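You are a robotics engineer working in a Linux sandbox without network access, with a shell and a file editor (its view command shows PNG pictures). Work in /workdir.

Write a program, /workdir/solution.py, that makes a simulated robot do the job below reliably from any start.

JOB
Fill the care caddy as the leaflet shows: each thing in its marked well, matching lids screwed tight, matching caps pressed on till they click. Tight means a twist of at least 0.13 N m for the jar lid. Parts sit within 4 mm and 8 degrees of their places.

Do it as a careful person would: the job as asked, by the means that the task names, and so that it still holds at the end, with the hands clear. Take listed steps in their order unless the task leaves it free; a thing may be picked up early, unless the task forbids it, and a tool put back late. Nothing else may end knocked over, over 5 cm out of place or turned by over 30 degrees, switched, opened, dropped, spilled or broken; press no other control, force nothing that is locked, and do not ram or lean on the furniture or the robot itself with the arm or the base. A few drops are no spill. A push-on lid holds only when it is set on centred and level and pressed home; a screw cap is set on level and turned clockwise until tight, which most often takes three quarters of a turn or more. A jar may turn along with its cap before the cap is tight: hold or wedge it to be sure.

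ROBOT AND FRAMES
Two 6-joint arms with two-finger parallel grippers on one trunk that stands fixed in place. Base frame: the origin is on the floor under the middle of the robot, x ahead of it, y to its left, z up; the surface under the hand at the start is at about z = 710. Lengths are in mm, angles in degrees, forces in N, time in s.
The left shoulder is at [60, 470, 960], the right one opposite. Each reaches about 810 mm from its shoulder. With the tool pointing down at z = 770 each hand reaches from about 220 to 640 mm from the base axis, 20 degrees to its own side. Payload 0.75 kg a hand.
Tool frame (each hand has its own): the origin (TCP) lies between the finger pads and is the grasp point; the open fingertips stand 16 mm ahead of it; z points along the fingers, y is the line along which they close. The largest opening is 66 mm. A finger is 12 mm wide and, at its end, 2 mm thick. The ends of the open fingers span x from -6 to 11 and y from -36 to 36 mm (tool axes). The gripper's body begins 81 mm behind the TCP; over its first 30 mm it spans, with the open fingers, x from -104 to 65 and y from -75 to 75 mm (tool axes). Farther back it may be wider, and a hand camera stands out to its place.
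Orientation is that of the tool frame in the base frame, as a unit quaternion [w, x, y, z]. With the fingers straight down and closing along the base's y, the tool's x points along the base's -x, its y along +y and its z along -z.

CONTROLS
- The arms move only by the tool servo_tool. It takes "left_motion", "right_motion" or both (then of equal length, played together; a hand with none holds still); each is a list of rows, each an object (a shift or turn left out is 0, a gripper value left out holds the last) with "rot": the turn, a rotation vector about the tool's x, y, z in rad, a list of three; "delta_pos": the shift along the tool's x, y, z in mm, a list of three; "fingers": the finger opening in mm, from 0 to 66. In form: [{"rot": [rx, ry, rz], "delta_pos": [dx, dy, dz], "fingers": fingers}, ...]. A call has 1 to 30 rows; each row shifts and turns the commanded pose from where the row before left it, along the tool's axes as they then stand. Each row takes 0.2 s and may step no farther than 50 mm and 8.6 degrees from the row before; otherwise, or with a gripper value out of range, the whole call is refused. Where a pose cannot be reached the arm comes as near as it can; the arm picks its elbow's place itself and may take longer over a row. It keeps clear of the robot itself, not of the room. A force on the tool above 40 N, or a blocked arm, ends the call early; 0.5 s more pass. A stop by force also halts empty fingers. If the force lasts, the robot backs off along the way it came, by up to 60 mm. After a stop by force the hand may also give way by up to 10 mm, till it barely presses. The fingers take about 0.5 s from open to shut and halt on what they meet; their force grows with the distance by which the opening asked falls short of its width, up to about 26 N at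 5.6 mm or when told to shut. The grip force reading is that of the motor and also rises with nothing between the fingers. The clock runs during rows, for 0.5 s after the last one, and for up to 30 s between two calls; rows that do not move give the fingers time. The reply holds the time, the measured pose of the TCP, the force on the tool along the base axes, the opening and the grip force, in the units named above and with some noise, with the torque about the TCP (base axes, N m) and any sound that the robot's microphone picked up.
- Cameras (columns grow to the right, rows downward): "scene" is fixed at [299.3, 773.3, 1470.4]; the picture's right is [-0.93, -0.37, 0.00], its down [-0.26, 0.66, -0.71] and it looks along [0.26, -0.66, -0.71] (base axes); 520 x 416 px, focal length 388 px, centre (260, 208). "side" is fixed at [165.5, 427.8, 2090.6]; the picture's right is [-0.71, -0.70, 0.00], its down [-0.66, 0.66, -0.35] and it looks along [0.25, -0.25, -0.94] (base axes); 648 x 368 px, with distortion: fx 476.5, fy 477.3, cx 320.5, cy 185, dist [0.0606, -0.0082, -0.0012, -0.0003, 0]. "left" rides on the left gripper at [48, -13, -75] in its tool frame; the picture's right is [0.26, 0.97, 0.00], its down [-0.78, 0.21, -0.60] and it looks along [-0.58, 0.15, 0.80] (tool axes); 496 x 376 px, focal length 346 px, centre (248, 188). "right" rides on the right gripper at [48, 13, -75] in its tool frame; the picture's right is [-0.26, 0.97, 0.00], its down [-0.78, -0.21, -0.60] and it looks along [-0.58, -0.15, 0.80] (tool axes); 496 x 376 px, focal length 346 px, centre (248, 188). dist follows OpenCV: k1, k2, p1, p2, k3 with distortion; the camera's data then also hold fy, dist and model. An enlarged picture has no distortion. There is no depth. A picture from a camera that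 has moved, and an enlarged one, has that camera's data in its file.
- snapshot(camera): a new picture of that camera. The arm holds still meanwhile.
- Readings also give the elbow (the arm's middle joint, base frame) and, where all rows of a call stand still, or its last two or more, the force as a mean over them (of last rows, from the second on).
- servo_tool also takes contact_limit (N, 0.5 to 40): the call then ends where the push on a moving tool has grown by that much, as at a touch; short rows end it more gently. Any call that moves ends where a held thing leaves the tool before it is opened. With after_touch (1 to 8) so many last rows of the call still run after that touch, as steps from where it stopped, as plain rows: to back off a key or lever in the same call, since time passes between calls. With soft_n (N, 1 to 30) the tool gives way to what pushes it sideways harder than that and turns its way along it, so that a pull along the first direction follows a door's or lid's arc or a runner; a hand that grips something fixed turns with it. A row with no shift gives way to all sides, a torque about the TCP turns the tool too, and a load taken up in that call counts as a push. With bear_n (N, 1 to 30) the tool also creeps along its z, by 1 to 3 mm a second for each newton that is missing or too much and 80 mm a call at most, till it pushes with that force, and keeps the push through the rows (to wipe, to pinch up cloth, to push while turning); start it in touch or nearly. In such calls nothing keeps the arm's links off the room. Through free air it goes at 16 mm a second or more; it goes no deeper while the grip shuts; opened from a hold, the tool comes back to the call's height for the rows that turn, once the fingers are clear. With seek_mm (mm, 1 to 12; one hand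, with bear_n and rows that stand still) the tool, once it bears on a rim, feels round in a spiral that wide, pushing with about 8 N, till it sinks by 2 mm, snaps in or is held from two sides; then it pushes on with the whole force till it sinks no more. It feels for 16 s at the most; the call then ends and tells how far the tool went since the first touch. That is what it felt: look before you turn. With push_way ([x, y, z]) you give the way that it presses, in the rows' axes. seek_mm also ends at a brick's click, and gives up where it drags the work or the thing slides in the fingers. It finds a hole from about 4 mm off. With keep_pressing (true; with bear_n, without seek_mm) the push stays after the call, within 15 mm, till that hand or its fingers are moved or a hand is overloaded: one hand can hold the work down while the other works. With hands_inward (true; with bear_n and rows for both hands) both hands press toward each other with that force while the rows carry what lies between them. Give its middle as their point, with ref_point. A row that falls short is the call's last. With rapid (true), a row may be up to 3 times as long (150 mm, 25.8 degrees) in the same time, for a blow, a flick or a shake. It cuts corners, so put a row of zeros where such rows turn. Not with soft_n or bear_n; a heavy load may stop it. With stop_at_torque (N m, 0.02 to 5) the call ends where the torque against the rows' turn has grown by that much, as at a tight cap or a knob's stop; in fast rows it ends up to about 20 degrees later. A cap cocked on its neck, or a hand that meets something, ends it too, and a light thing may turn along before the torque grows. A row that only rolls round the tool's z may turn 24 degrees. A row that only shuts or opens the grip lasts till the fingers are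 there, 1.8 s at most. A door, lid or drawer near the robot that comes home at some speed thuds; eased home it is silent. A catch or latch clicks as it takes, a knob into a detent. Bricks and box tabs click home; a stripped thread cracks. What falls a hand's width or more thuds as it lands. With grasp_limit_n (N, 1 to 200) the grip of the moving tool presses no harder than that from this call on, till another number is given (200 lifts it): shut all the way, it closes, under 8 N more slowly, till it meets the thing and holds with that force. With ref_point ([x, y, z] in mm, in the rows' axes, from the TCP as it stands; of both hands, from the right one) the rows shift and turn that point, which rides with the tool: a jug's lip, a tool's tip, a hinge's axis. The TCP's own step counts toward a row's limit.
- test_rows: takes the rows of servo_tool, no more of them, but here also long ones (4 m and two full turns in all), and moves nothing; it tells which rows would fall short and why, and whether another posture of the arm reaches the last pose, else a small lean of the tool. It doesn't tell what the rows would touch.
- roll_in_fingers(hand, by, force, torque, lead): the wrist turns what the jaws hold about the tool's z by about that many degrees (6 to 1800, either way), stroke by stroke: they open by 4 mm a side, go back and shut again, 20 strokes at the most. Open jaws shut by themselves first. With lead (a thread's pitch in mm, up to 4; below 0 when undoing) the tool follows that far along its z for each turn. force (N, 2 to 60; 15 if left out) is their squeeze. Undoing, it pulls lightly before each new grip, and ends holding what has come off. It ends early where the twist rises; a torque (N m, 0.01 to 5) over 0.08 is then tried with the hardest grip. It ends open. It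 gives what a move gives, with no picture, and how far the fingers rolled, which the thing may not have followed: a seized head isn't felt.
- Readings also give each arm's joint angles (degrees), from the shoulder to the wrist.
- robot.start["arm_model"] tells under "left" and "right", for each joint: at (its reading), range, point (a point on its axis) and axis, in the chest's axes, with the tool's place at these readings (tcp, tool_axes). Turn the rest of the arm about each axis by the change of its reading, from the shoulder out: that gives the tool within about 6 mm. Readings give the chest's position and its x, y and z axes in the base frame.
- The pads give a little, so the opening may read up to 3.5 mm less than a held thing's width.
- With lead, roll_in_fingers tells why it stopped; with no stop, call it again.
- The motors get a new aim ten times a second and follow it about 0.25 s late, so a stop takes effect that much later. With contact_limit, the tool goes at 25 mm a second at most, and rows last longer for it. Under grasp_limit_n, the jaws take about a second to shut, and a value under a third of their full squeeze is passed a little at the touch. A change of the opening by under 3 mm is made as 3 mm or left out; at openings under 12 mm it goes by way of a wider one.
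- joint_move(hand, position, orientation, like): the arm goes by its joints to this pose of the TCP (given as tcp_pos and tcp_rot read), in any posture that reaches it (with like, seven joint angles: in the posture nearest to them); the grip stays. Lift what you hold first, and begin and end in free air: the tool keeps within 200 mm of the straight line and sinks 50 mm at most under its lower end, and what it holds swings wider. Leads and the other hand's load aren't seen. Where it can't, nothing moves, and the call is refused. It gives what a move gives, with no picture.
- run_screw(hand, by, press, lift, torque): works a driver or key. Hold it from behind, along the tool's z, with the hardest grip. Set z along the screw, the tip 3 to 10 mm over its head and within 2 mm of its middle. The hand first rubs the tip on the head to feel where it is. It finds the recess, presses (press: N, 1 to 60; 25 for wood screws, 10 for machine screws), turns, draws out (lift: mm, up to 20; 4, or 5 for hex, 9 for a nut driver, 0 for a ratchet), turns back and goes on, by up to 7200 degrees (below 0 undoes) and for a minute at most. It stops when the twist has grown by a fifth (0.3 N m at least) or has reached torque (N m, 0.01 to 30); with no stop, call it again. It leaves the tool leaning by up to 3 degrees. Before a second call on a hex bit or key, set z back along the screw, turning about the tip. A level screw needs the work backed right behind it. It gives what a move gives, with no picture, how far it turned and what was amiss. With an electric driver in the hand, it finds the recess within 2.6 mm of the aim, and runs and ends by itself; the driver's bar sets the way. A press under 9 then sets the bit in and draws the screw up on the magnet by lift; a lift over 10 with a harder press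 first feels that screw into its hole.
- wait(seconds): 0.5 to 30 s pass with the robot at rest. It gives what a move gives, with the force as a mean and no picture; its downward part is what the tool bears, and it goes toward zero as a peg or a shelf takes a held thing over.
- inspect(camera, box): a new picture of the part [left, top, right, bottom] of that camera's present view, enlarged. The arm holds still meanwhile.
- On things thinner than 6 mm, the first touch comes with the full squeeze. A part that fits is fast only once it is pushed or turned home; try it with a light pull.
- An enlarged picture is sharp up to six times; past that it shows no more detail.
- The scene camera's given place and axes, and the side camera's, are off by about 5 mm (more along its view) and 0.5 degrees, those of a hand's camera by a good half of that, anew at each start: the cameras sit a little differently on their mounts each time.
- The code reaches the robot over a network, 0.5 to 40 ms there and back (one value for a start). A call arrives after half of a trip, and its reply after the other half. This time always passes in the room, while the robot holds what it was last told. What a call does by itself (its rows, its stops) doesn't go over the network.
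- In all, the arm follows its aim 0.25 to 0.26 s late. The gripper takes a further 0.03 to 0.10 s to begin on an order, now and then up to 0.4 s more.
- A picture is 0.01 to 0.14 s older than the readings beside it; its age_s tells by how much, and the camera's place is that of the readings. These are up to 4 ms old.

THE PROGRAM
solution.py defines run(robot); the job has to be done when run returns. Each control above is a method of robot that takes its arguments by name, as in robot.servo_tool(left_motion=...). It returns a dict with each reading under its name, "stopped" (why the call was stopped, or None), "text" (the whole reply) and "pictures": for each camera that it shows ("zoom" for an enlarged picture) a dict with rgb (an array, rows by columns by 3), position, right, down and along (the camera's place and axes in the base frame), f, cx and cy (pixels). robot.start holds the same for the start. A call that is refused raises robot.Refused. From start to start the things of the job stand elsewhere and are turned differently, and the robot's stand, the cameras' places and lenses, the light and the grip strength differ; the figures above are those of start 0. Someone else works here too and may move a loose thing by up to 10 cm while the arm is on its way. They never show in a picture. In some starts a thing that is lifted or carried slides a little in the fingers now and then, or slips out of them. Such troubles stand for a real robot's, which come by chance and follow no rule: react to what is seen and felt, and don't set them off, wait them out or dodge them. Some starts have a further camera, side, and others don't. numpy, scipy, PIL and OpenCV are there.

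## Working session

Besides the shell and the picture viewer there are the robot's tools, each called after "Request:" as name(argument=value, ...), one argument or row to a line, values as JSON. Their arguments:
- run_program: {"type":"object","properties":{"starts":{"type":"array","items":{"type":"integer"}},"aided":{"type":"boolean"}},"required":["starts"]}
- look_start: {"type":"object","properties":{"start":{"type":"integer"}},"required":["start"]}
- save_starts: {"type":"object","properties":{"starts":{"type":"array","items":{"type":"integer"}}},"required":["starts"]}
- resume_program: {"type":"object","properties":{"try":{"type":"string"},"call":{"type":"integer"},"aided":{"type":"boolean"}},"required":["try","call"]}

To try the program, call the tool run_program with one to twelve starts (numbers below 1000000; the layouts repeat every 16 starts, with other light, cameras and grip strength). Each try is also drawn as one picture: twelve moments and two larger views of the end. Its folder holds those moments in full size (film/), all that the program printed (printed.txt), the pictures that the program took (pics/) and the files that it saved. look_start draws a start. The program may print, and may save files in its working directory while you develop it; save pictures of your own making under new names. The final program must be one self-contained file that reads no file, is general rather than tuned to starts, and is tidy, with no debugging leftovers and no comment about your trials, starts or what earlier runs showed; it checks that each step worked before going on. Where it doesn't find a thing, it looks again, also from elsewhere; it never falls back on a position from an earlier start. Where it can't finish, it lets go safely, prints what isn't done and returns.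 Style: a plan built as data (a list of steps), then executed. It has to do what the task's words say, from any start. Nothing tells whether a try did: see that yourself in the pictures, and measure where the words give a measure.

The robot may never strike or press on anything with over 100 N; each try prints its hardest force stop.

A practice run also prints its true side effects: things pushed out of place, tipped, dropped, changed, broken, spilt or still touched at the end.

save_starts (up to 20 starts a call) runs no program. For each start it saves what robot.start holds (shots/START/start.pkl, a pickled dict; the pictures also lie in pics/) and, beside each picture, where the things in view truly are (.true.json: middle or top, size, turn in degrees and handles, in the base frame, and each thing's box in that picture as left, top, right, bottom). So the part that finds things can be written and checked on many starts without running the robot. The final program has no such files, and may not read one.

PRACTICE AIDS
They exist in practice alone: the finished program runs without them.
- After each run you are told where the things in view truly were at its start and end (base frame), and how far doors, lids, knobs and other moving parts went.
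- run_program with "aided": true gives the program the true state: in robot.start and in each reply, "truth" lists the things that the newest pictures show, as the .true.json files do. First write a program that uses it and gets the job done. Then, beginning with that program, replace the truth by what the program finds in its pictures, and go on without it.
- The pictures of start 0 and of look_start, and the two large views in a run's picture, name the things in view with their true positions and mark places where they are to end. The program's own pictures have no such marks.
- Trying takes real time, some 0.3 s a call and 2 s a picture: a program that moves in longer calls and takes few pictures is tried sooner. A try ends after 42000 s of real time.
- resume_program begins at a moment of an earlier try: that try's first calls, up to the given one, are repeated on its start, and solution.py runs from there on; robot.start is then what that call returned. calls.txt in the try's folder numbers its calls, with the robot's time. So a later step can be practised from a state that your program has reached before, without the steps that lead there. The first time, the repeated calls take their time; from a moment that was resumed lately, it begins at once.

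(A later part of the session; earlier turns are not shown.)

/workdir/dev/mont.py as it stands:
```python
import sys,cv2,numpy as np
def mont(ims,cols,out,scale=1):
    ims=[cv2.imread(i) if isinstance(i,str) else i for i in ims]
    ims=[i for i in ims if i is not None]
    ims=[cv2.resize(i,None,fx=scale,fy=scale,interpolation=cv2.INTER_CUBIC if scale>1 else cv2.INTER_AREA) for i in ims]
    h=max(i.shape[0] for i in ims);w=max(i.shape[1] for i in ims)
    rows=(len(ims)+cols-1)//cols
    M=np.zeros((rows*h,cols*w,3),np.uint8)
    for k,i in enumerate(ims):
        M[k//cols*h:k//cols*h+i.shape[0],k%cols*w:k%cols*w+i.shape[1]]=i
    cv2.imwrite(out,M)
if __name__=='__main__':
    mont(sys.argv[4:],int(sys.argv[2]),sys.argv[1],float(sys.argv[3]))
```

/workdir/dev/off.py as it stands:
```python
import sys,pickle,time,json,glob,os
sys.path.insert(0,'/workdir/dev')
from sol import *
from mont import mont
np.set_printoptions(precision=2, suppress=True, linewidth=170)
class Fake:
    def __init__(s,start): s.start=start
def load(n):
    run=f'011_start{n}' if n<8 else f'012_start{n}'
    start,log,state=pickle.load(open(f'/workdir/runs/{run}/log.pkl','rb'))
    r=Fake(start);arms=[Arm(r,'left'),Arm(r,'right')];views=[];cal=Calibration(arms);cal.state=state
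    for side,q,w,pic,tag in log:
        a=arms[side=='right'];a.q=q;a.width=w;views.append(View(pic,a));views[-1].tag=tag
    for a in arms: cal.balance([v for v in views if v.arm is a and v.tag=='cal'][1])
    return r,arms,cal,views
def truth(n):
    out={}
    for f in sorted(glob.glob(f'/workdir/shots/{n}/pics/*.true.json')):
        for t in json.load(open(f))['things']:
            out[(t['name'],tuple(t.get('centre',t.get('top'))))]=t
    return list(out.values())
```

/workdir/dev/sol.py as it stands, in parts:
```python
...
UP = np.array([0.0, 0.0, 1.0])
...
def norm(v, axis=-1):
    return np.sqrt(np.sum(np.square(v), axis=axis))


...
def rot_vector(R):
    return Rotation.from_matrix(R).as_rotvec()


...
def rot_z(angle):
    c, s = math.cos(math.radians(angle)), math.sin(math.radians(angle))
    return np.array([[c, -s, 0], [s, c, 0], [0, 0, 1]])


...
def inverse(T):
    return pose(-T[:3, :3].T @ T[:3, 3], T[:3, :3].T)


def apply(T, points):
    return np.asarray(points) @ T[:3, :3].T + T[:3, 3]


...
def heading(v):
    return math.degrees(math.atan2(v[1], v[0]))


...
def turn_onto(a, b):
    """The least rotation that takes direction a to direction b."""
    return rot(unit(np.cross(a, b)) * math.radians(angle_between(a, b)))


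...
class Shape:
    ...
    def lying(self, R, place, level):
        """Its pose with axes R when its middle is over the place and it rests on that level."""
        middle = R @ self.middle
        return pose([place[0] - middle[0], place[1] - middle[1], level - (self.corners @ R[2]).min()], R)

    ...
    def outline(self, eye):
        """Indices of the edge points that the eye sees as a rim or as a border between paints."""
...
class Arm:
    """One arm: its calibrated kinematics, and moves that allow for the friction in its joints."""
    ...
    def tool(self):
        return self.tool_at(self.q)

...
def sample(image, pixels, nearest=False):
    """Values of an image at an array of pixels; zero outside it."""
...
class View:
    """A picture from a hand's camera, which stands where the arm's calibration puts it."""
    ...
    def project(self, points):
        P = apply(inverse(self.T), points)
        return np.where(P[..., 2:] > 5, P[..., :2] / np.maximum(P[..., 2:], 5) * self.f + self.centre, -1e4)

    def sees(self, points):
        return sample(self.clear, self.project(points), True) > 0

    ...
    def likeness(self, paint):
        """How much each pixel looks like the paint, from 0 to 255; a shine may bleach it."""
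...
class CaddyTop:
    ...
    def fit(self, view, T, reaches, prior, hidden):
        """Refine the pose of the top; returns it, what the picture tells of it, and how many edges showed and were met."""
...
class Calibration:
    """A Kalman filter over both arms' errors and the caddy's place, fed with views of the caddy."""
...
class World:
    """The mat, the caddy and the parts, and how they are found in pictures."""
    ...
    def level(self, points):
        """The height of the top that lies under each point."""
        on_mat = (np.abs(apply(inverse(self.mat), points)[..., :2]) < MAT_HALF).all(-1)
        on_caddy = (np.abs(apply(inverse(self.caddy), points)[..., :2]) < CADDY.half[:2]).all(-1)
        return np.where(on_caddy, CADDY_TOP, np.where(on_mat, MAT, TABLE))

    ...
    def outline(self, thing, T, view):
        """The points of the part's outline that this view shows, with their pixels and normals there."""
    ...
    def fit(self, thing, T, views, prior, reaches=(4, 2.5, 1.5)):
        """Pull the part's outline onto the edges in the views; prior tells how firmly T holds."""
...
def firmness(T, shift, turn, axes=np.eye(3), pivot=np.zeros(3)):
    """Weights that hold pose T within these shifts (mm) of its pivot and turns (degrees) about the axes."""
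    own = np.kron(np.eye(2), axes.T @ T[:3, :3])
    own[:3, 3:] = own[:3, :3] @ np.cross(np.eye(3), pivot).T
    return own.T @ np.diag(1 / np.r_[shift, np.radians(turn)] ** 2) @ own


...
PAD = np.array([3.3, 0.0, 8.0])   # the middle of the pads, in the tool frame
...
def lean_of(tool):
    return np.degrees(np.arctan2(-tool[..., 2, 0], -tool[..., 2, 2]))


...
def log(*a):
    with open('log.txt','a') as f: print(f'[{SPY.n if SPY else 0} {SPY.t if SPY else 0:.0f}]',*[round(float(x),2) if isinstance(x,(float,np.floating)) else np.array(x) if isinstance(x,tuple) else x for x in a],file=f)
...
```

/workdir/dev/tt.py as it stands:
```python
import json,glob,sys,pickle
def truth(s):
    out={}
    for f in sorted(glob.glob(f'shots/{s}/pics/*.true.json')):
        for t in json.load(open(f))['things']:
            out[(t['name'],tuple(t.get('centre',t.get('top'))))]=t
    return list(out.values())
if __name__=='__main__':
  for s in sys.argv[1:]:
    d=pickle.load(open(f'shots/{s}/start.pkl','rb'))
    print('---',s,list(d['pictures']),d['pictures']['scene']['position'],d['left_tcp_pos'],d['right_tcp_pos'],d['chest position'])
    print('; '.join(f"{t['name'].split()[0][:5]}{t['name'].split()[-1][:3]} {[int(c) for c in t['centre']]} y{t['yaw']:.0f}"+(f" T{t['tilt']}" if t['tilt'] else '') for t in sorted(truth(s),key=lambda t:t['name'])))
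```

View /workdir/v/m.png

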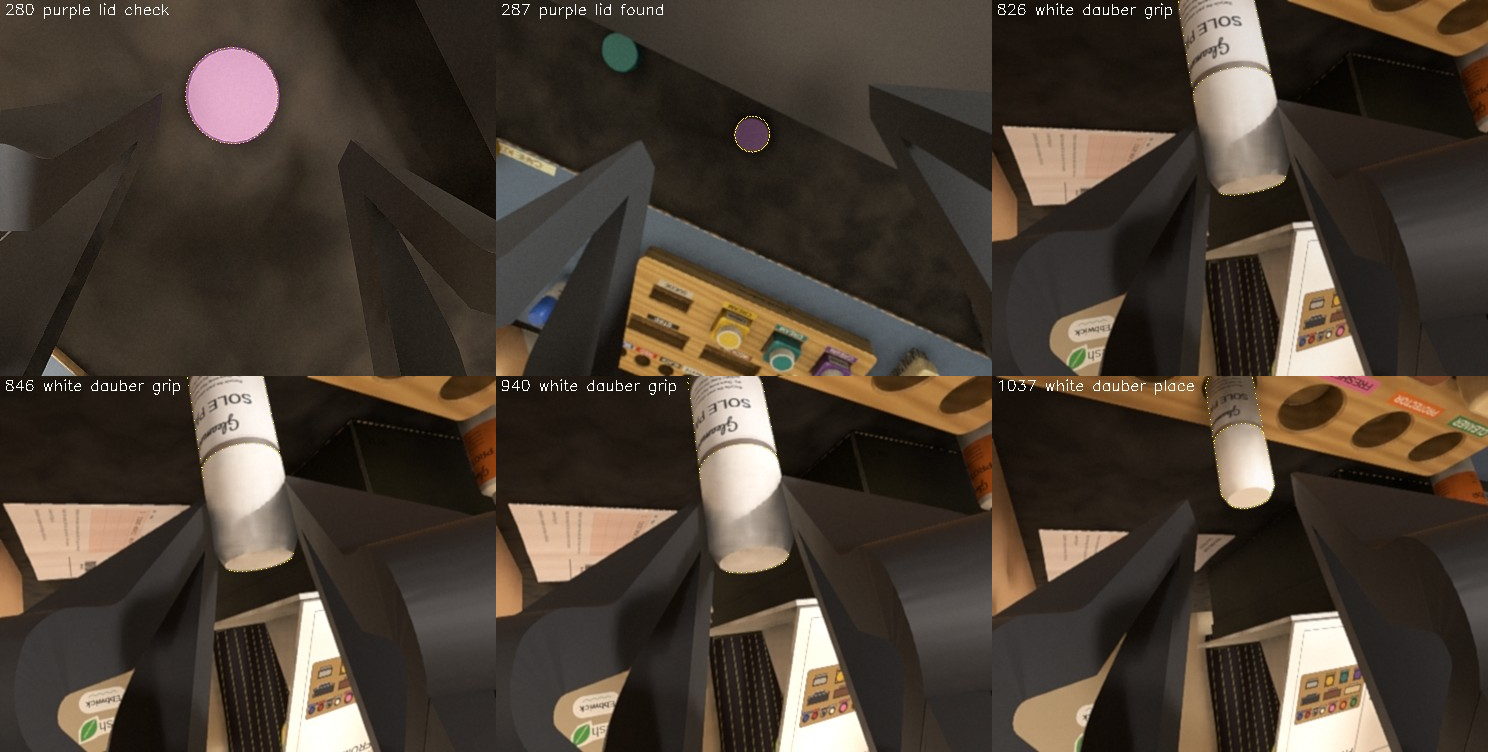

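```bash
cd /workdir && cat > dev/st.py <<'E'
import sys,re,numpy as np
np.set_printoptions(precision=1,suppress=True,linewidth=200)
def nums(s): return np.array([float(x) for x in re.findall(r'-?\d+\.?\d*(?:e-?\d+)?',s)])
for d in sys.argv[1:]:
    print('==',d);name=None
    for l in open(f'{d}/log.txt'):
        head,rest=l.split('] ',1);rest=rest.strip();br=re.findall(r'\[([^\]]*)\]',rest)
        if rest.startswith('hop'): name=rest[4:].split(' lean')[0]+' '+rest.split('lean ')[1].split()[0]
        show=False
        if rest.startswith('check'):
            sc=float(rest.split('[')[0].split()[-1]);show=sc<0.25 or np.linalg.norm(nums(br[1]))>4 or np.linalg.norm(nums(br[2]))>6
        elif rest.startswith('grip'): show=float(rest.split()[1])<0.2 or np.linalg.norm(nums(br[0]))>2.5
        elif rest.startswith('in place'):
            sc=float(rest.split('[')[0].split()[-1]);show=sc<0.22
        elif rest.startswith('at grasp'): show=np.linalg.norm(nums(br[0]))>3.5
        elif rest.startswith('caddy'): show=rest.split()[1]=='False' or (rest.split()[2]!='0')
        elif rest.startswith('travel'): show=int(rest.split()[-1])<4
        elif rest.startswith('find'): show=float(rest.split(' [')[0].replace(' None','').split()[-1])<0.3
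        elif rest.startswith(('stuck','TROUBLE')): show=True
        elif rest.startswith('STOPPED'): show='torque' not in rest
        if show: print(head+']',name,'|',re.sub(r' +',' ',rest.split(' M [')[0])[:130])
E
python3 dev/st.py runs/019_start{0,3,5} | grep -v "white dauber right 40"; python3 dev/st.py runs/019_start2 | grep -v "purple lid"; python3 -c "
import json;print(json.load(open('shots/0/pics/'+__import__('os').listdir('shots/0/pics')[0].split('.')[0]+'.true.json'))['things'][:3])"
```

```text
== runs/019_start0
[286 398] yellow jar right -25.03 | stuck off [ 1.89 2.57 17.37] rot [ 1.02 -0.58 -0.39] F [ 5.5 1.5 10.2]
[499 740] yellow lid right 15.0 | check yellow lid 0.0 [0.14 0. ] [-1.9 2.01 -0.08] [ 0.07 -0.2 -0.01]
[591 883] yellow lid right 15.0 | at grasp [-2.05 1.78 -3.71] 2.1
[731 1053] stiff brush left -5.72 | grip 0.51 foot [-2.7 0.07 2.86] turn [-0.09 -7.37 -0.48] w 26.1
[1142 1429] cleaner bottle left 15.03 | at grasp [-3.78 1.17 -4.79] 2.5
[1145 1434] cleaner bottle left 15.03 | TROUBLE cleaner bottle something is in the fingers' way
[1161 1449] cleaner bottle left 14.58 | grip 0.53 foot [-3.13 0.06 1.22] turn [-0.01 -1.03 0.01] w 31.6
[1230 1523] freshener bottle left 29.99 | grip 0.18 foot [-0.44 0.05 0.4 ] turn [-0.01 -0.27 -0.04] w 31.9
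[1340 1632] orange cap left 15.0 | stuck off [ 0.99 -0.65 9.01] rot [-0.32 -0.57 -0.19] F [ 6. -4.2 10.4]
== runs/019_start3
[221 320] teal jar right 5.0 | grip 0.44 foot [ 0.57 -0.08 5.39] turn [-0.29 0.03 -0.34] w 39.0
[475 690] teal lid left 4.86 | at grasp [-0.98 2.3 -2.96] 2.8
[493 730] teal lid left 4.86 | at grasp [-1.34 1.5 -3.39] 2.5
[509 751] teal lid left 4.86 | at grasp [-1.55 2.11 -2.72] 2.1
[638 956] yellow lid right 15.0 | at grasp [-1.55 3.35 -5.93] 3.1
[641 960] yellow lid right 15.0 | TROUBLE yellow lid something is in the fingers' way
[903 1250] red dauber right 24.98 | at grasp [-1.99 0.75 -2.94] 2.9
== runs/019_start5
[149 222] purple jar right 10.05 | grip 0.42 foot [-3.17 -0.08 0.54] turn [-0.21 -1.03 -0.39] w 39.1
[188 272] purple jar left 9.89 | stuck off [ 1.71 -0.81 17.19] rot [-0.41 -0.9 -0.23] F [ 0.8 -0.3 11. ]
[261 357] teal jar left 9.92 | stuck off [-0.42 0.73 11.46] rot [-0.08 -0.39 -0.09] F [-2.6 2.4 1.6]
[795 1133] white dauber right 15.01 | grip 0.15 foot [-1.64 0.67 0.09] turn [-0.09 -0.69 0.09] w 21.2
[822 1170] white dauber left 19.86 | grip 0.13 foot [-1.17 -1.23 0.83] turn [ 0.79 -1. -0.32] w 21.2
[826 1177] white dauber left 19.86 | grip 0.16 foot [-0.01 0.22 0.13] turn [-0.22 -0. 0.07] w 21.2
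[846 1203] black dauber right 30.02 | check black dauber 0.21 [0.59 0.35] [-1.95 -0.68 -0.19] [ 0.36 -0.69 0.02]
[918 1294] red dauber right 50.01 | grip 0.47 foot [ 1.84 1.14 -1.79] turn [-0.26 0.52 0.26] w 21.2
[1040 1433] freshener bottle left 15.04 | check freshener bottle 0.22 [0.72 0.31] [ 0.68 -1.23 0.76] [-0.02 -0.28 -1.66]
[1049 1442] freshener bottle left 15.04 | grip 0.17 foot [-1.74 0. 1.23] turn [-0.01 -0.36 -0.15] w 31.3
[1133 1531] orange cap left 5.01 | stuck off [-0.08 0.21 9.55] rot [-0.11 -0.26 0.19] F [-12.5 5.7 7.8]
== runs/019_start2
[253 356] yellow jar right -2.68 | stuck off [ 1.11 1.32 18.61] rot [ 0.81 -0.32 -0.18] F [2. 2.8 7.1]
[923 1586] stiff brush right 14.9 | grip 0.58 foot [-1.6 -0.14 1.92] turn [-0.19 -1.28 -0.5 ] w 26.0
[1050 1716] red dauber right 25.02 | grip 0.47 foot [-4.06 -0.23 -0.86] turn [ 0.57 -6.28 -0.23] w 21.3
[1204 1894] freshener bottle left 45.04 | grip 0.18 foot [-0.01 0.22 0.22] turn [-0.19 0.15 0.12] w 32.1
[{'name': 'care caddy', 'centre': [514.0, 50.0, 730.0], 'size': [336.0, 196.0, 28.0], 'yaw': -90.0, 'tilt': 0, 'foot_top_z': [716.0, 744.0], 'box': [221, 156, 329, 262]}, {'name': 'cleaner bottle', 'centre': [594.0, 350.0, 763.0], 'size': [34.0, 34.0, 94.0], 'yaw': -90.0, 'tilt': 0, 'foot_top_z': [716.0, 810.0], 'box': [192, 258, 210, 292]}, {'name': 'protector bottle', 'centre': [620.0, 262.0, 763.0], 'size': [34.0, 34.0, 94.0], 'yaw': -124.0, 'tilt': 0, 'foot_top_z': [716.0, 810.0], 'box': [200, 226, 217, 259]}]
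```

```bash
cd /workdir && grep -E "yellow lid" runs/019_start0/log.txt | head -8 | cut -c1-170; awk '/^\[113[3-9] /,/^\[1162 /' runs/019_start0/log.txt | cut -c1-170; grep -E "at grasp" runs/019_start*/log.txt | sed 's/.*at grasp //' | python3 -c "
import sys,re,numpy as np
A=np.array([[float(x) for x in re.findall(r'-?\d+\.?\d*',l)] for l in sys.stdin]);print(len(A));print(np.percentile(np.hypot(A[:,0],A[:,1]),[50,75,90,97]),np.percentile(A[:,2],[3,10,25,50,75,90,97]),np.percentile(A[:,3],[3,50,97]))"; sed -n 1138,1146p runs/019_start0/calls.txt | cut -c1-300
```

```text
[135 194] find yellow lid 0.75 [ 397.5  -337.41  722.54] [-0. -0.  1.]
[495 729] SAVE 495 yellow lid
[495 729] hop yellow lid right lean 15.0 open 58.0 None
[499 740] check yellow lid 0.0 [0.14 0.  ] [-1.9   2.01 -0.08] [ 0.07 -0.2  -0.01]
[505 749] find yellow lid 0.8 [ 487.96 -307.64  722.56] [0. 0. 1.]
[505 749] hop yellow lid right lean 15.0 open 58.0 None
[508 754] check yellow lid 0.68 [0.81 0.83] [-1.42  0.44  0.67] [ 0.15 -0.89 -0.21]
[534 783] in place yellow lid 0.56 [0.6  0.94] [-0.51  0.11  7.05] 1.07
[1133 1415]    caddy True 0 [136.  121.    0.1] [516.26  46.72 -91.44]
[1133 1415] in place blue dauber 0.62 [0.77 0.81] [-2.21 -0.89  1.41] 0.98
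[1133 1415] SAVE 1133 cleaner bottle
[1133 1415] hop cleaner bottle left lean 15.03 open 54.0 None
[1133 1415] travel right 0 0 11
[1134 1420] travel left 0 0 11
[1137 1424]    caddy None 0 [0 0] [516.26  46.72 -91.44]
[1137 1424] check cleaner bottle 0.58 [0.69 0.84] [-0.81  0.03  0.35] [ 0.15  0.43 -0.5 ]
[1142 1429] at grasp [-3.78  1.17 -4.79] 2.5
[1145 1434] TROUBLE cleaner bottle something is in the fingers' way
[1149 1439] SAVE 1149 cleaner bottle
[1149 1439] hop cleaner bottle left lean 14.58 open 54.0 None
[1149 1439] travel left 0 0 11
[1152 1441]    caddy None 0 [0 0] [516.26  46.72 -91.44]
[1152 1441] check cleaner bottle 0.57 [0.69 0.82] [-0.32 -0.22  0.11] [-0.11 -0.02 -0.57]
[1157 1446] at grasp [0.67 1.36 0.2 ] 2.6
[1159 1448] closed 31.6 34 25.6 [2.6  0.85 0.5 ]
[1161 1449]    held 0.53 0.53 [ 0.18  0.05 -0.1   0.02 -0.05  0.01]
[1161 1449] grip 0.53 foot [-3.13  0.06  1.22] turn [-0.01 -1.03  0.01] w 31.6
[1162 1451] travel left 900 48 11
146
[0.96407686 1.47926601 2.20186872 2.70836847] [-2.953  -1.4    -0.67   -0.18    0.5075  1.16    1.762 ] [1.31 3.2  4.6 ]
1138 1426.6 s servo_tool
1139 1427.3 s servo_tool
1140 1428.0 s servo_tool
1141 1428.7 s servo_tool
1142 1429.4 s servo_tool
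1143 1430.5 s servo_tool
1144 1431.5 s servo_tool
1145 1433.8 s servo_tool
1146 1434.8 s wait
```

```bash
cd /workdir && python3 dev/mont.py v/m.png 3 1 runs/019_start0/d/0499_check.jpg runs/019_start0/d/050*_found.jpg runs/019_start3/d/0221_grip.jpg runs/019_start5/d/0822_grip.jpg runs/019_start5/d/1049_grip.jpg runs/019_start2/d/1050_grip.jpg
```

```text
(no output)
```

View /workdir/v/m.png

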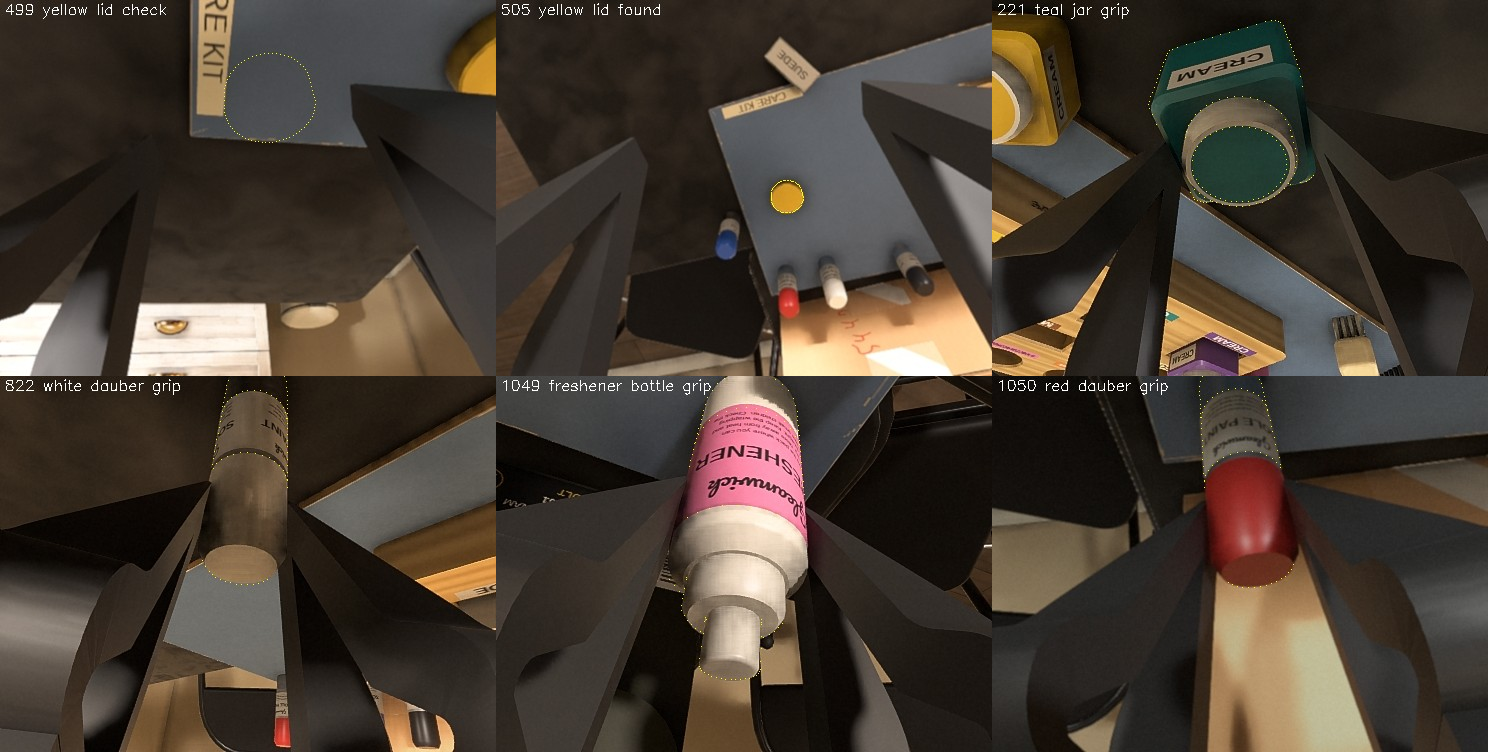

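```bash
cd /workdir
python3 - <<'E'
import pickle
s=pickle.load(open('shots/0/start.pkl','rb'))
m=s['arm_model']['left']
print(m.keys() if isinstance(m,dict) else type(m))
for j in (m['joints'] if 'joints' in m else m): print(j)
E
cd dev && python3 t22.py && python3 tt.py 1 13 | cut -c1-900
```

```text
dict_keys(['at', 'range', 'point', 'axis', 'slides', 'tcp', 'tool_axes'])
at
range
point
axis
slides
tcp
tool_axes
1 purple jar [ 504.49 -327.3   738.51] tilt 0 goal [584.92  23.58 724.  ] pick {'l': None, 'r': (-45, 55)} free {'l': None, 'r': (-45, 60)} place {'l': None, 'r': None} free {'l': None, 'r': None}
7 protector bottle [649.52 -82.14 756.63] tilt 0 goal [578.37  70.72 724.  ] pick {'l': None, 'r': None} free {'l': None, 'r': (-45, 60)} place {'l': (-45, 60), 'r': None} free {'l': (-45, 60), 'r': None}
9 pink cap [638.73 134.65 728.01] tilt 21 goal [561.23 154.7  798.  ] pick {'l': None, 'r': None} free {'l': (-65, 80), 'r': None} place {'l': (-45, 60), 'r': None} free {'l': (-45, 60), 'r': None}
13 medium brush [449.35 412.66 735.12] tilt 0 goal [576.77  53.89 724.  ] pick {'l': (-40, 35), 'r': None} free {'l': (-45, 35), 'r': None} place {'l': None, 'r': None} free {'l': None, 'r': None}
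13 stiff brush [433.54 504.61 722.71] tilt 90 goal [577.76 -54.1  724.  ] pick {'l': (-180, 175), 'r': None} free {'l': (-180, 175), 'r': None} place {'l': None, 'r': None} free {'l': None, 'r': None}
13 white dauber [ 656.8  -270.41  755.61] tilt 0 goal [638.12  16.45 724.  ] pick {'l': None, 'r': (-45, 60)} free {'l': None, 'r': (-45, 60)} place {'l': None, 'r': None} free {'l': None, 'r': None}
14 purple jar [ 533.76 -250.68  738.66] tilt 0 goal [459.11 171.51 724.  ] pick {'l': None, 'r': None} free {'l': None, 'r': (-45, 60)} place {'l': (-45, 60), 'r': None} free {'l': (-45, 60), 'r': None}Traceback (most recent call last):
  File "/workdir/dev/tt.py", line 10, in <module>
    d=pickle.load(open(f'shots/{s}/start.pkl','rb'))
                  ~~~~^^^^^^^^^^^^^^^^^^^^^^^^^^^^^
FileNotFoundError: [Errno 2] No such file or directory: 'shots/1/start.pkl'
```

```bash
cd /workdir && python3 - <<'E'
import pickle,numpy as np
np.set_printoptions(precision=1,suppress=True,linewidth=200)
s=pickle.load(open('shots/0/start.pkl','rb'))
m=s['arm_model']['left']
for k in m: print(k,np.array(m[k]).tolist())
E
python3 dev/tt.py 1 13 | cut -c1-700; grep -n -i "limit\|HIGH\|LOW" dev/kin.py | head; grep -l "test_rows" dev/*.py
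```

```text
at [53.3, 23.24, 0.0, 70.76, -0.06, 87.29, 53.05]
range [[-175.0, 175.0], [-104.0, 70.0], [0.0, 0.0], [2.0, 178.0], [-175.0, 175.0], [-105.0, 126.0], [-175.0, 175.0]]
point [[60.0, 470.0, -48.0], [60.0, 470.0, 0.0], [60.0, 470.0, 0.0], [163.5, 331.2, 252.1], [282.7, 171.2, 238.2], [342.3, 91.2, 231.2], [341.0, 93.2, 126.5]]
axis [[0.0, 0.0, -1.0], [0.8018, 0.5976, 0.0], [0.0, 0.0, 0.0], [0.8018, 0.5976, 0.0], [-0.5961, 0.7998, 0.0698], [0.8018, 0.5975, 0.0011], [0.0126, -0.0187, 0.9997]]
slides [False, False, False, False, False, False, False]
tcp [339.9, 95.0, 31.5]
tool_axes [[-0.9999, 0.0036, 0.0119], [0.0038, 0.9998, 0.0186], [-0.0118, 0.0187, -0.9998]]
--- 1 ['scene', 'right', 'left', 'side'] [ 818.9 -632.3 1535.8] [407.7, 85.5, 956.7] [393.1, -271.2, 998.6] [0.1, 0.1, 960.1]
carecad [461, -13, 730] y175; cleanbot [591, 291, 763] y68; creamjar [509, -322, 738] y-143; creamjar [602, -209, 738] y83; creamjar [239, -225, 732] y-66; freshbot [381, 167, 763] y-173; mediubru [320, 354, 723] y97 T90; paintdau [600, -375, 755] y-90; paintdau [600, -265, 755] y-90; paintdau [600, -430, 755] y-90; paintdau [600, -320, 755] y-90; protebot [576, 141, 763] y39; softbru [515, 408, 723] y-13 T90; spraycap [502, 300, 729] y58; stiffbru [354, 257, 734] y-31 T7; suedeera [443, -352, 735] y53
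--- 13 ['scene', 'right', 'left', 'side'] [ 219.8  814.9 1456.5] [334.3, 115.8, 1029.3] [316.9, -724.2, 985.0] [0.1, -0.0, 959.9]
carecad [564, 50, 730] y-90; cleanbot [644, 350, 763] y-90; creamjar [588, -250, 738] y-90; creamjar [557, -347, 738] y-159; creamjar [410, 5, 737] y-41 T13; freshbot [644, 420, 763] y-90; mediubru [449, 409, 736] y4; paintdau [650, -275, 755] y-90; paintdau [659, -172, 755] y-138; paintdau [650, -330, 755] y-90; paintdau [591, -179, 755] y-73; protebot [673, 300, 763] y167; softbru [456, 268, 736] y-165; spraycap [411, 213, 727] y-15 T21; stiffbru [434, 501, 723] y-11 T90; suedeera [407, -235, 733] y168 T10
```

```bash
cd /workdir/dev && cat > t23.py <<'E'
from off import *
# where the yellow lid showed in the stored views of a run
run=sys.argv[1];name=sys.argv[2];P=np.array([[397.5,-337.4,729],[488,-307.6,729]])
r=Fake(pickle.load(open('/workdir/shots/0/start.pkl','rb')));arms=[Arm(r,'left'),Arm(r,'right')];cal=Calibration(arms)
for f in sorted(glob.glob(f'/workdir/runs/{run}/d/*.pkl'))[:45]:
    d=pickle.load(open(f,'rb'));cal.state=d['state'];a=arms[d['side']=='right'];a.q=d['q'];a.width=d['width'];a.given_mount=d['given'];a.cast=d['cast']
    v=View(dict(rgb=d['rgb'],f=d['f'],cx=d['centre'][0]+.5,cy=d['centre'][1]+.5),a)
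    s=v.sees(P)
    if s.any(): print(os.path.basename(f),d['name'],s,sample(v.likeness('yellow'),v.project(P)))
E
python3 t23.py 019_start0 x; ls ../runs/019_start0/film; grep -E "hop|SAVE" ../runs/019_start0/log.txt | head -18 | cut -c1-100
```

```text
0198_check.pkl teal jar [ True  True] [254   0]
0207_grip.pkl teal jar [False  True] [0 0]
0499_check.pkl yellow lid [ True False] [0 0]
0505_found.pkl yellow lid [ True  True] [  0 254]
0508_check.pkl yellow lid [False  True] [  0 250]
0517_grip.pkl yellow lid [False  True] [  0 237]
00_0s.png
01_52s.png
02_88s.png
03_156s.png
04_280s.png
05_430s.png
06_601s.png
07_825s.png
08_1015s.png
09_1249s.png
10_1459s.png
11_1738s.png
[135 194] SAVE 135 purple jar
[135 194] hop purple jar right lean 10.01 open 60.0 [292.  24. 710.]
[162 247] hop purple jar left lean 4.79 open 60.0 None
[194 285] SAVE 194 teal jar
[194 285] hop teal jar right lean 10.01 open 52.0 [292.  24. 710.]
[223 324] hop teal jar left lean 5.02 open 60.0 None
[256 362] SAVE 256 yellow jar
[256 362] hop yellow jar right lean -25.03 open 60.0 None
[306 415] SAVE 306 purple lid
[306 415] hop purple lid left lean -5.0 open 58.0 None
[387 552] SAVE 387 teal lid
[387 552] hop teal lid right lean -0.0 open 58.0 [280.   0. 710.]
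[414 590] hop teal lid left lean 4.75 open 58.0 None
[495 729] SAVE 495 yellow lid
[495 729] hop yellow lid right lean 15.0 open 58.0 None
[505 749] hop yellow lid right lean 15.0 open 58.0 None
[647 957] SAVE 647 soft brush
[647 957] hop soft brush left lean 4.99 open 39.0 None
```

```bash
cd /workdir && python3 - <<'E'
import cv2,numpy as np,glob
fs=sorted(glob.glob('runs/019_start0/film/*.png'))[3:8]
ims=[cv2.imread(f) for f in fs];print(ims[0].shape)
h,w=ims[0].shape[:2];s=w/520
cv2.imwrite('v/m.png',np.hstack([cv2.resize(i[int(100*s):int(230*s),int(270*s):int(400*s)],(300,300),interpolation=cv2.INTER_CUBIC) for i in ims]))
E
```

```text
(400, 640, 3)
```

View /workdir/v/m.png

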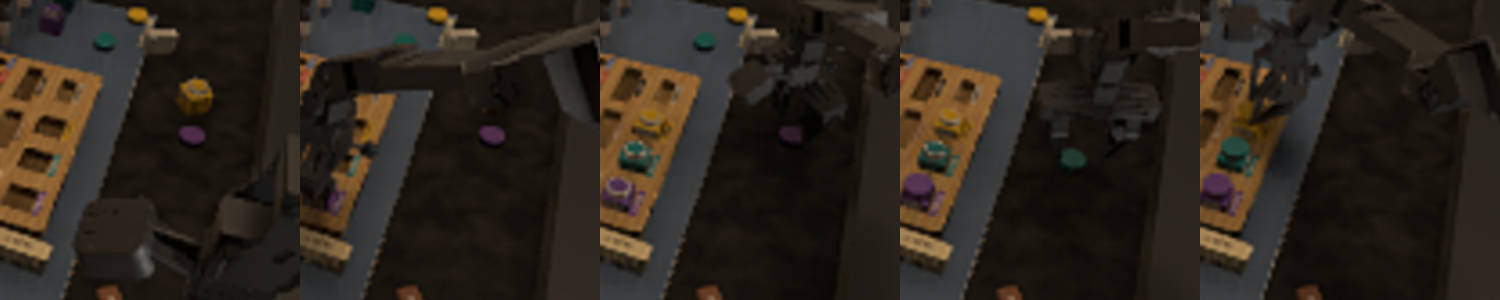

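```bash
cd /workdir/dev && cat >> off.py <<'E'
_r=None
def stored(f):
    """world, thing, view, record of a pickled overlay"""
    global _r
    _r=_r or Fake(pickle.load(open('/workdir/shots/0/start.pkl','rb')));arms=[Arm(_r,'left'),Arm(_r,'right')];cal=Calibration(arms)
    d=pickle.load(open(f,'rb'));cal.state=d['state'];a=arms[d['side']=='right'];a.q=d['q'];a.width=d['width'];a.given_mount=d['given'];a.cast=d['cast'];a.grip=d['grip']
    w=World(cal);w.mat=d['mat']
    for k,T in d['things'].items(): w.things[k].T=T
    return w,w.things[d['name']],View(dict(rgb=d['rgb'],f=d['f'],cx=d['centre'][0]+.5,cy=d['centre'][1]+.5),a),d
E
cat > t24.py <<'E'
from off import *
import sol;sol.log=lambda *a:None
rows=[]
for run in sys.argv[1:]:
    fs=sorted(glob.glob(f'/workdir/runs/{run}/d/*.pkl'));prev=''
    for f in fs:
        tag=f.split('_')[-1][:-4]
        if tag=='grip':
            w,t,v,d=stored(f);T=d['T'];axes=v.tool[:3,:3];pad=apply(v.tool,PAD)
            for _ in range(6): T=w.fit(t,T,[v],firmness(T,[3,1,3],[1.5,5,1.5],axes,apply(inverse(T),pad)),(1.5,1,.8))
            sw=np.degrees(rot_vector(turn_onto(UP,T[:3,2])))@axes
            rows.append((t.name.split()[-1],run[-2:],os.path.basename(f)[:4],'first' if prev=='check' else 'later',round(float(lean_of(v.tool))),sw[1],sw[0],apply(T,t.shape.middle)[2]-t.shape.half[2],((T-d['T'])[:3,3]@axes),v.arm.side[0]))
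        prev=tag
for r in sorted(rows,key=lambda r:(r[0],r[1],r[2])):
    if r[3]=='first': print(*r[:5],r[9],'swing %.1f side %.1f z %.1f'%r[5:8],r[8])
E
python3 t24.py 019_start0 019_start3 019_start5 019_start2 | awk '{print}' | cut -c1-90 | grep -v "^lid\|^cap"
```

```text
bottle t0 1161 first 15 l swing -0.7 side -0.0 z 715.2 [-0.18  0.07  0.25]
bottle t0 1194 first 24 l swing 1.6 side 0.3 z 714.4 [ 0.37 -0.02  0.82]
bottle t0 1226 first 29 l swing 0.4 side 0.2 z 714.9 [-0.33  0.01  0.43]
bottle t2 1127 first 15 l swing -0.2 side 0.0 z 714.6 [-0.02  0.02  0.18]
bottle t2 1167 first -30 l swing 0.4 side 0.2 z 713.8 [-0.02 -0.25  0.25]
bottle t2 1200 first 44 l swing 1.8 side 0.4 z 714.7 [0.55 0.03 0.22]
bottle t3 0971 first 26 l swing 1.6 side -0.1 z 714.0 [0.67 0.12 1.22]
bottle t3 1003 first 25 l swing 1.6 side 0.1 z 713.9 [ 0.66 -0.02  1.18]
bottle t3 1034 first -10 l swing 88.7 side 0.0 z 679.5 [-0.22  0.06  0.64]
bottle t3 1060 first -41 l swing 90.4 side -0.4 z 679.7 [-0.52  0.15  0.56]
bottle t5 0985 first 15 l swing 0.3 side 0.1 z 714.3 [-0.01  0.06  1.08]
bottle t5 1017 first 21 l swing -0.7 side 0.2 z 715.7 [-0.2   0.11  0.24]
bottle t5 1049 first 15 l swing -0.6 side 0.1 z 715.0 [-0.08  0.06  0.29]
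brush t0 0659 first 5 l swing -1.0 side -0.0 z 715.7 [-0.12 -0.06  0.07]
brush t0 0690 first -20 l swing -0.8 side 0.2 z 709.6 [-0.36 -0.03 -0.01]
brush t0 0726 first -6 l swing 10.8 side -0.0 z 717.8 [ 0.33 -0.44 -0.4 ]
brush t0 0758 first 21 r swing -1.0 side -0.3 z 711.1 [ 0.03  0.18 -0.05]
brush t2 0821 first 10 l swing -0.5 side -0.6 z 715.5 [ 0.11  0.24 -0.17]
brush t2 0855 first -35 l swing 5.5 side -7.1 z 713.5 [0.33 0.11 0.17]
brush t2 0891 first 0 l swing 0.1 side 0.1 z 709.8 [ 0.03  0.04 -0.03]
brush t2 0919 first 15 r swing 0.4 side 0.2 z 709.1 [ 0.03 -0.12  0.11]
brush t3 0689 first 5 l swing -0.3 side -0.1 z 715.7 [-0.03 -0.01  0.02]
brush t3 0721 first -15 l swing -5.4 side -0.5 z 713.2 [-0.33 -0.03 -0.04]
brush t3 0753 first -5 l swing -0.7 side -1.4 z 713.8 [-0.65  0.16  0.57]
brush t3 0781 first 20 r swing -0.1 side 0.8 z 709.8 [-0.04 -0.26  0.05]
brush t5 0654 first 0 l swing -0.3 side -0.6 z 715.4 [-0.08  0.26  0.06]
brush t5 0686 first 1 l swing 3.8 side 3.5 z 712.6 [-0.07  0.15  0.06]
brush t5 0722 first -26 l swing 1.2 side -0.0 z 714.3 [0.12 0.13 0.45]
dauber t0 0822 first 41 r swing 3.2 side 0.5 z 715.7 [ 2.97 -0.2  -2.62]
dauber t0 1049 first 31 r swing 3.2 side -0.8 z 715.6 [ 3.23  0.62 -2.03]
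dauber t0 1081 first 26 r swing -1.5 side -0.2 z 717.0 [-0.81  0.07  0.04]
dauber t0 1113 first 20 r swing -3.8 side 1.2 z 712.5 [-1.08 -0.12 -1.81]
dauber t2 0983 first 36 r swing 2.2 side -0.4 z 718.0 [ 2.02  0.46 -1.53]
dauber t2 1017 first 31 r swing 1.2 side -0.2 z 717.2 [ 1.28  0.31 -0.93]
dauber t2 1050 first 24 r swing -6.0 side 1.1 z 719.9 [-0.3  -0.28 -0.14]
dauber t2 1093 first 20 r swing -1.9 side 0.4 z 718.0 [-0.81 -0.04 -0.38]
dauber t3 0844 first 40 r swing 1.8 side 0.0 z 716.5 [ 0.79  0.06 -0.54]
dauber t3 0876 first 36 r swing 2.7 side 0.0 z 716.2 [ 2.23  0.35 -1.71]
dauber t3 0907 first 26 r swing -1.0 side 0.5 z 716.2 [-0.01 -0.03  0.16]
dauber t3 0938 first 26 r swing -2.2 side 0.1 z 716.7 [-0.78 -0.16  0.21]
dauber t5 0795 first 16 r swing -1.5 side 0.2 z 717.0 [-0.08 -0.01 -0.14]
dauber t5 0822 first 22 l swing -2.8 side 0.5 z 711.3 [-0.27 -0.04 -0.11]
dauber t5 0855 first 31 r swing 1.4 side 0.1 z 715.7 [ 1.3   0.19 -0.67]
dauber t5 0882 first 26 l swing -2.6 side 0.4 z 711.9 [-0.58 -0.32 -0.87]
dauber t5 0918 first 50 r swing 2.1 side -0.5 z 715.4 [ 1.43  0.57 -2.17]
dauber t5 0954 first 41 r swing 2.1 side -0.6 z 716.6 [ 2.09  0.99 -2.27]
eraser t0 0790 first 8 r swing -7.6 side 4.7 z 711.4 [-0.06 -0.1   0.52]
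eraser t2 0951 first 5 r swing -1.3 side 0.6 z 714.7 [-0.46 -0.11  0.41]
eraser t3 0813 first 6 r swing -1.6 side -3.0 z 708.1 [-0.05  0.33  0.77]
eraser t5 0755 first -29 r swing 1.8 side 0.3 z 714.6 [ 0.87 -0.19  0.55]
jar t0 0147 first 11 r swing -1.1 side -0.2 z 716.1 [ 0.    0.19 -0.03]
jar t0 0175 first 6 l swing -1.5 side 0.6 z 711.3 [-0.04 -0.25  0.11]
jar t0 0207 first 11 r swing -0.9 side -0.4 z 715.7 [0.03 0.13 0.04]
jar t0 0236 first 6 l swing -1.4 side 0.1 z 711.6 [-0.03 -0.15 -0.03]
jar t0 0269 first -25 r swing -0.9 side 0.7 z 711.9 [-0.28 -0.84 -0.09]
jar t2 0147 first -14 r swing -1.1 side -0.2 z 718.0 [ 0.02  0.12 -0.05]
jar t2 0174 first 6 l swing -1.6 side -0.0 z 711.5 [-0.1  -0.09 -0.02]
jar t2 0206 first -35 r swing -1.3 side -0.6 z 717.0 [-0.27  0.4  -0.15]
jar t2 0240 first -2 r swing -14.8 side 2.0 z 714.5 [ 0.24 -0.33 -0.13]
jar t3 0147 first 11 r swing -1.0 side -0.5 z 716.4 [ 0.03  0.17 -0.11]
jar t3 0175 first 1 l swing -1.1 side 0.1 z 711.4 [-0.22 -0.26  0.14]
jar t3 0217 first 6 r swing -0.8 side 1.6 z 716.3 [ 0.05 -0.41  0.22]
jar t3 0248 first 6 l swing -1.1 side 0.7 z 711.1 [ 0.01 -0.28  0.11]
jar t3 0280 first 23 l swing -7.4 side -6.8 z 714.8 [ 0.06 -0.09 -0.01]
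jar t5 0149 first 11 r swing -2.1 side -0.1 z 716.0 [-0.25  0.25  0.17]
jar t5 0176 first 11 l swing -0.9 side 0.6 z 710.0 [ 0.09 -0.18  0.03]
jar t5 0221 first 11 r swing -1.0 side -0.4 z 715.9 [0.02 0.08 0.  ]
jar t5 0248 first 11 l swing -0.8 side 0.8 z 709.9 [ 0.07 -0.27  0.06]
jar t5 0297 first 26 r swing -0.8 side 0.1 z 715.6 [ 0.04  0.16 -0.02]
jar t5 0324 first 6 l swing -1.3 side 0.3 z 710.6 [-0.06 -0.16  0.15]
```

```bash
cd /workdir/dev && cat > t25.py <<'E'
from off import *
ims=[]
for f in sys.argv[1:]:
    w,t,v,d=stored('/workdir/runs/'+f+'_grip.pkl');T=d['T']
    T=t.shape.lying(rot_z(heading(T[:3,0])),apply(T,t.shape.middle),w.level(apply(T,t.shape.middle)))
    T=w.fit(t,T,[v],firmness(T,[4,4,.5],[.1,.1,3]),(3,2,1.2,.8))
    _,_,px,_=w.outline(t,T,v);c=np.int32(px.mean(0));im=cv2.resize(v.rgb[...,::-1],None,fx=3,fy=3,interpolation=cv2.INTER_CUBIC)
    im=np.uint8(255*(im/255.)**.7)
    for p in px: cv2.circle(im,np.int32(np.round(p*3+1)),1,(0,255,255),-1)
    x=max(c[0]*3-210,0);ims.append(np.ascontiguousarray(im[:930,x:x+420]))
mont(ims,4,'/workdir/v/m.png',1)
E
python3 t25.py 019_start0/d/1081 019_start5/d/0954 019_start3/d/0971 019_start0/d/0147
```

```text
(no output)
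```

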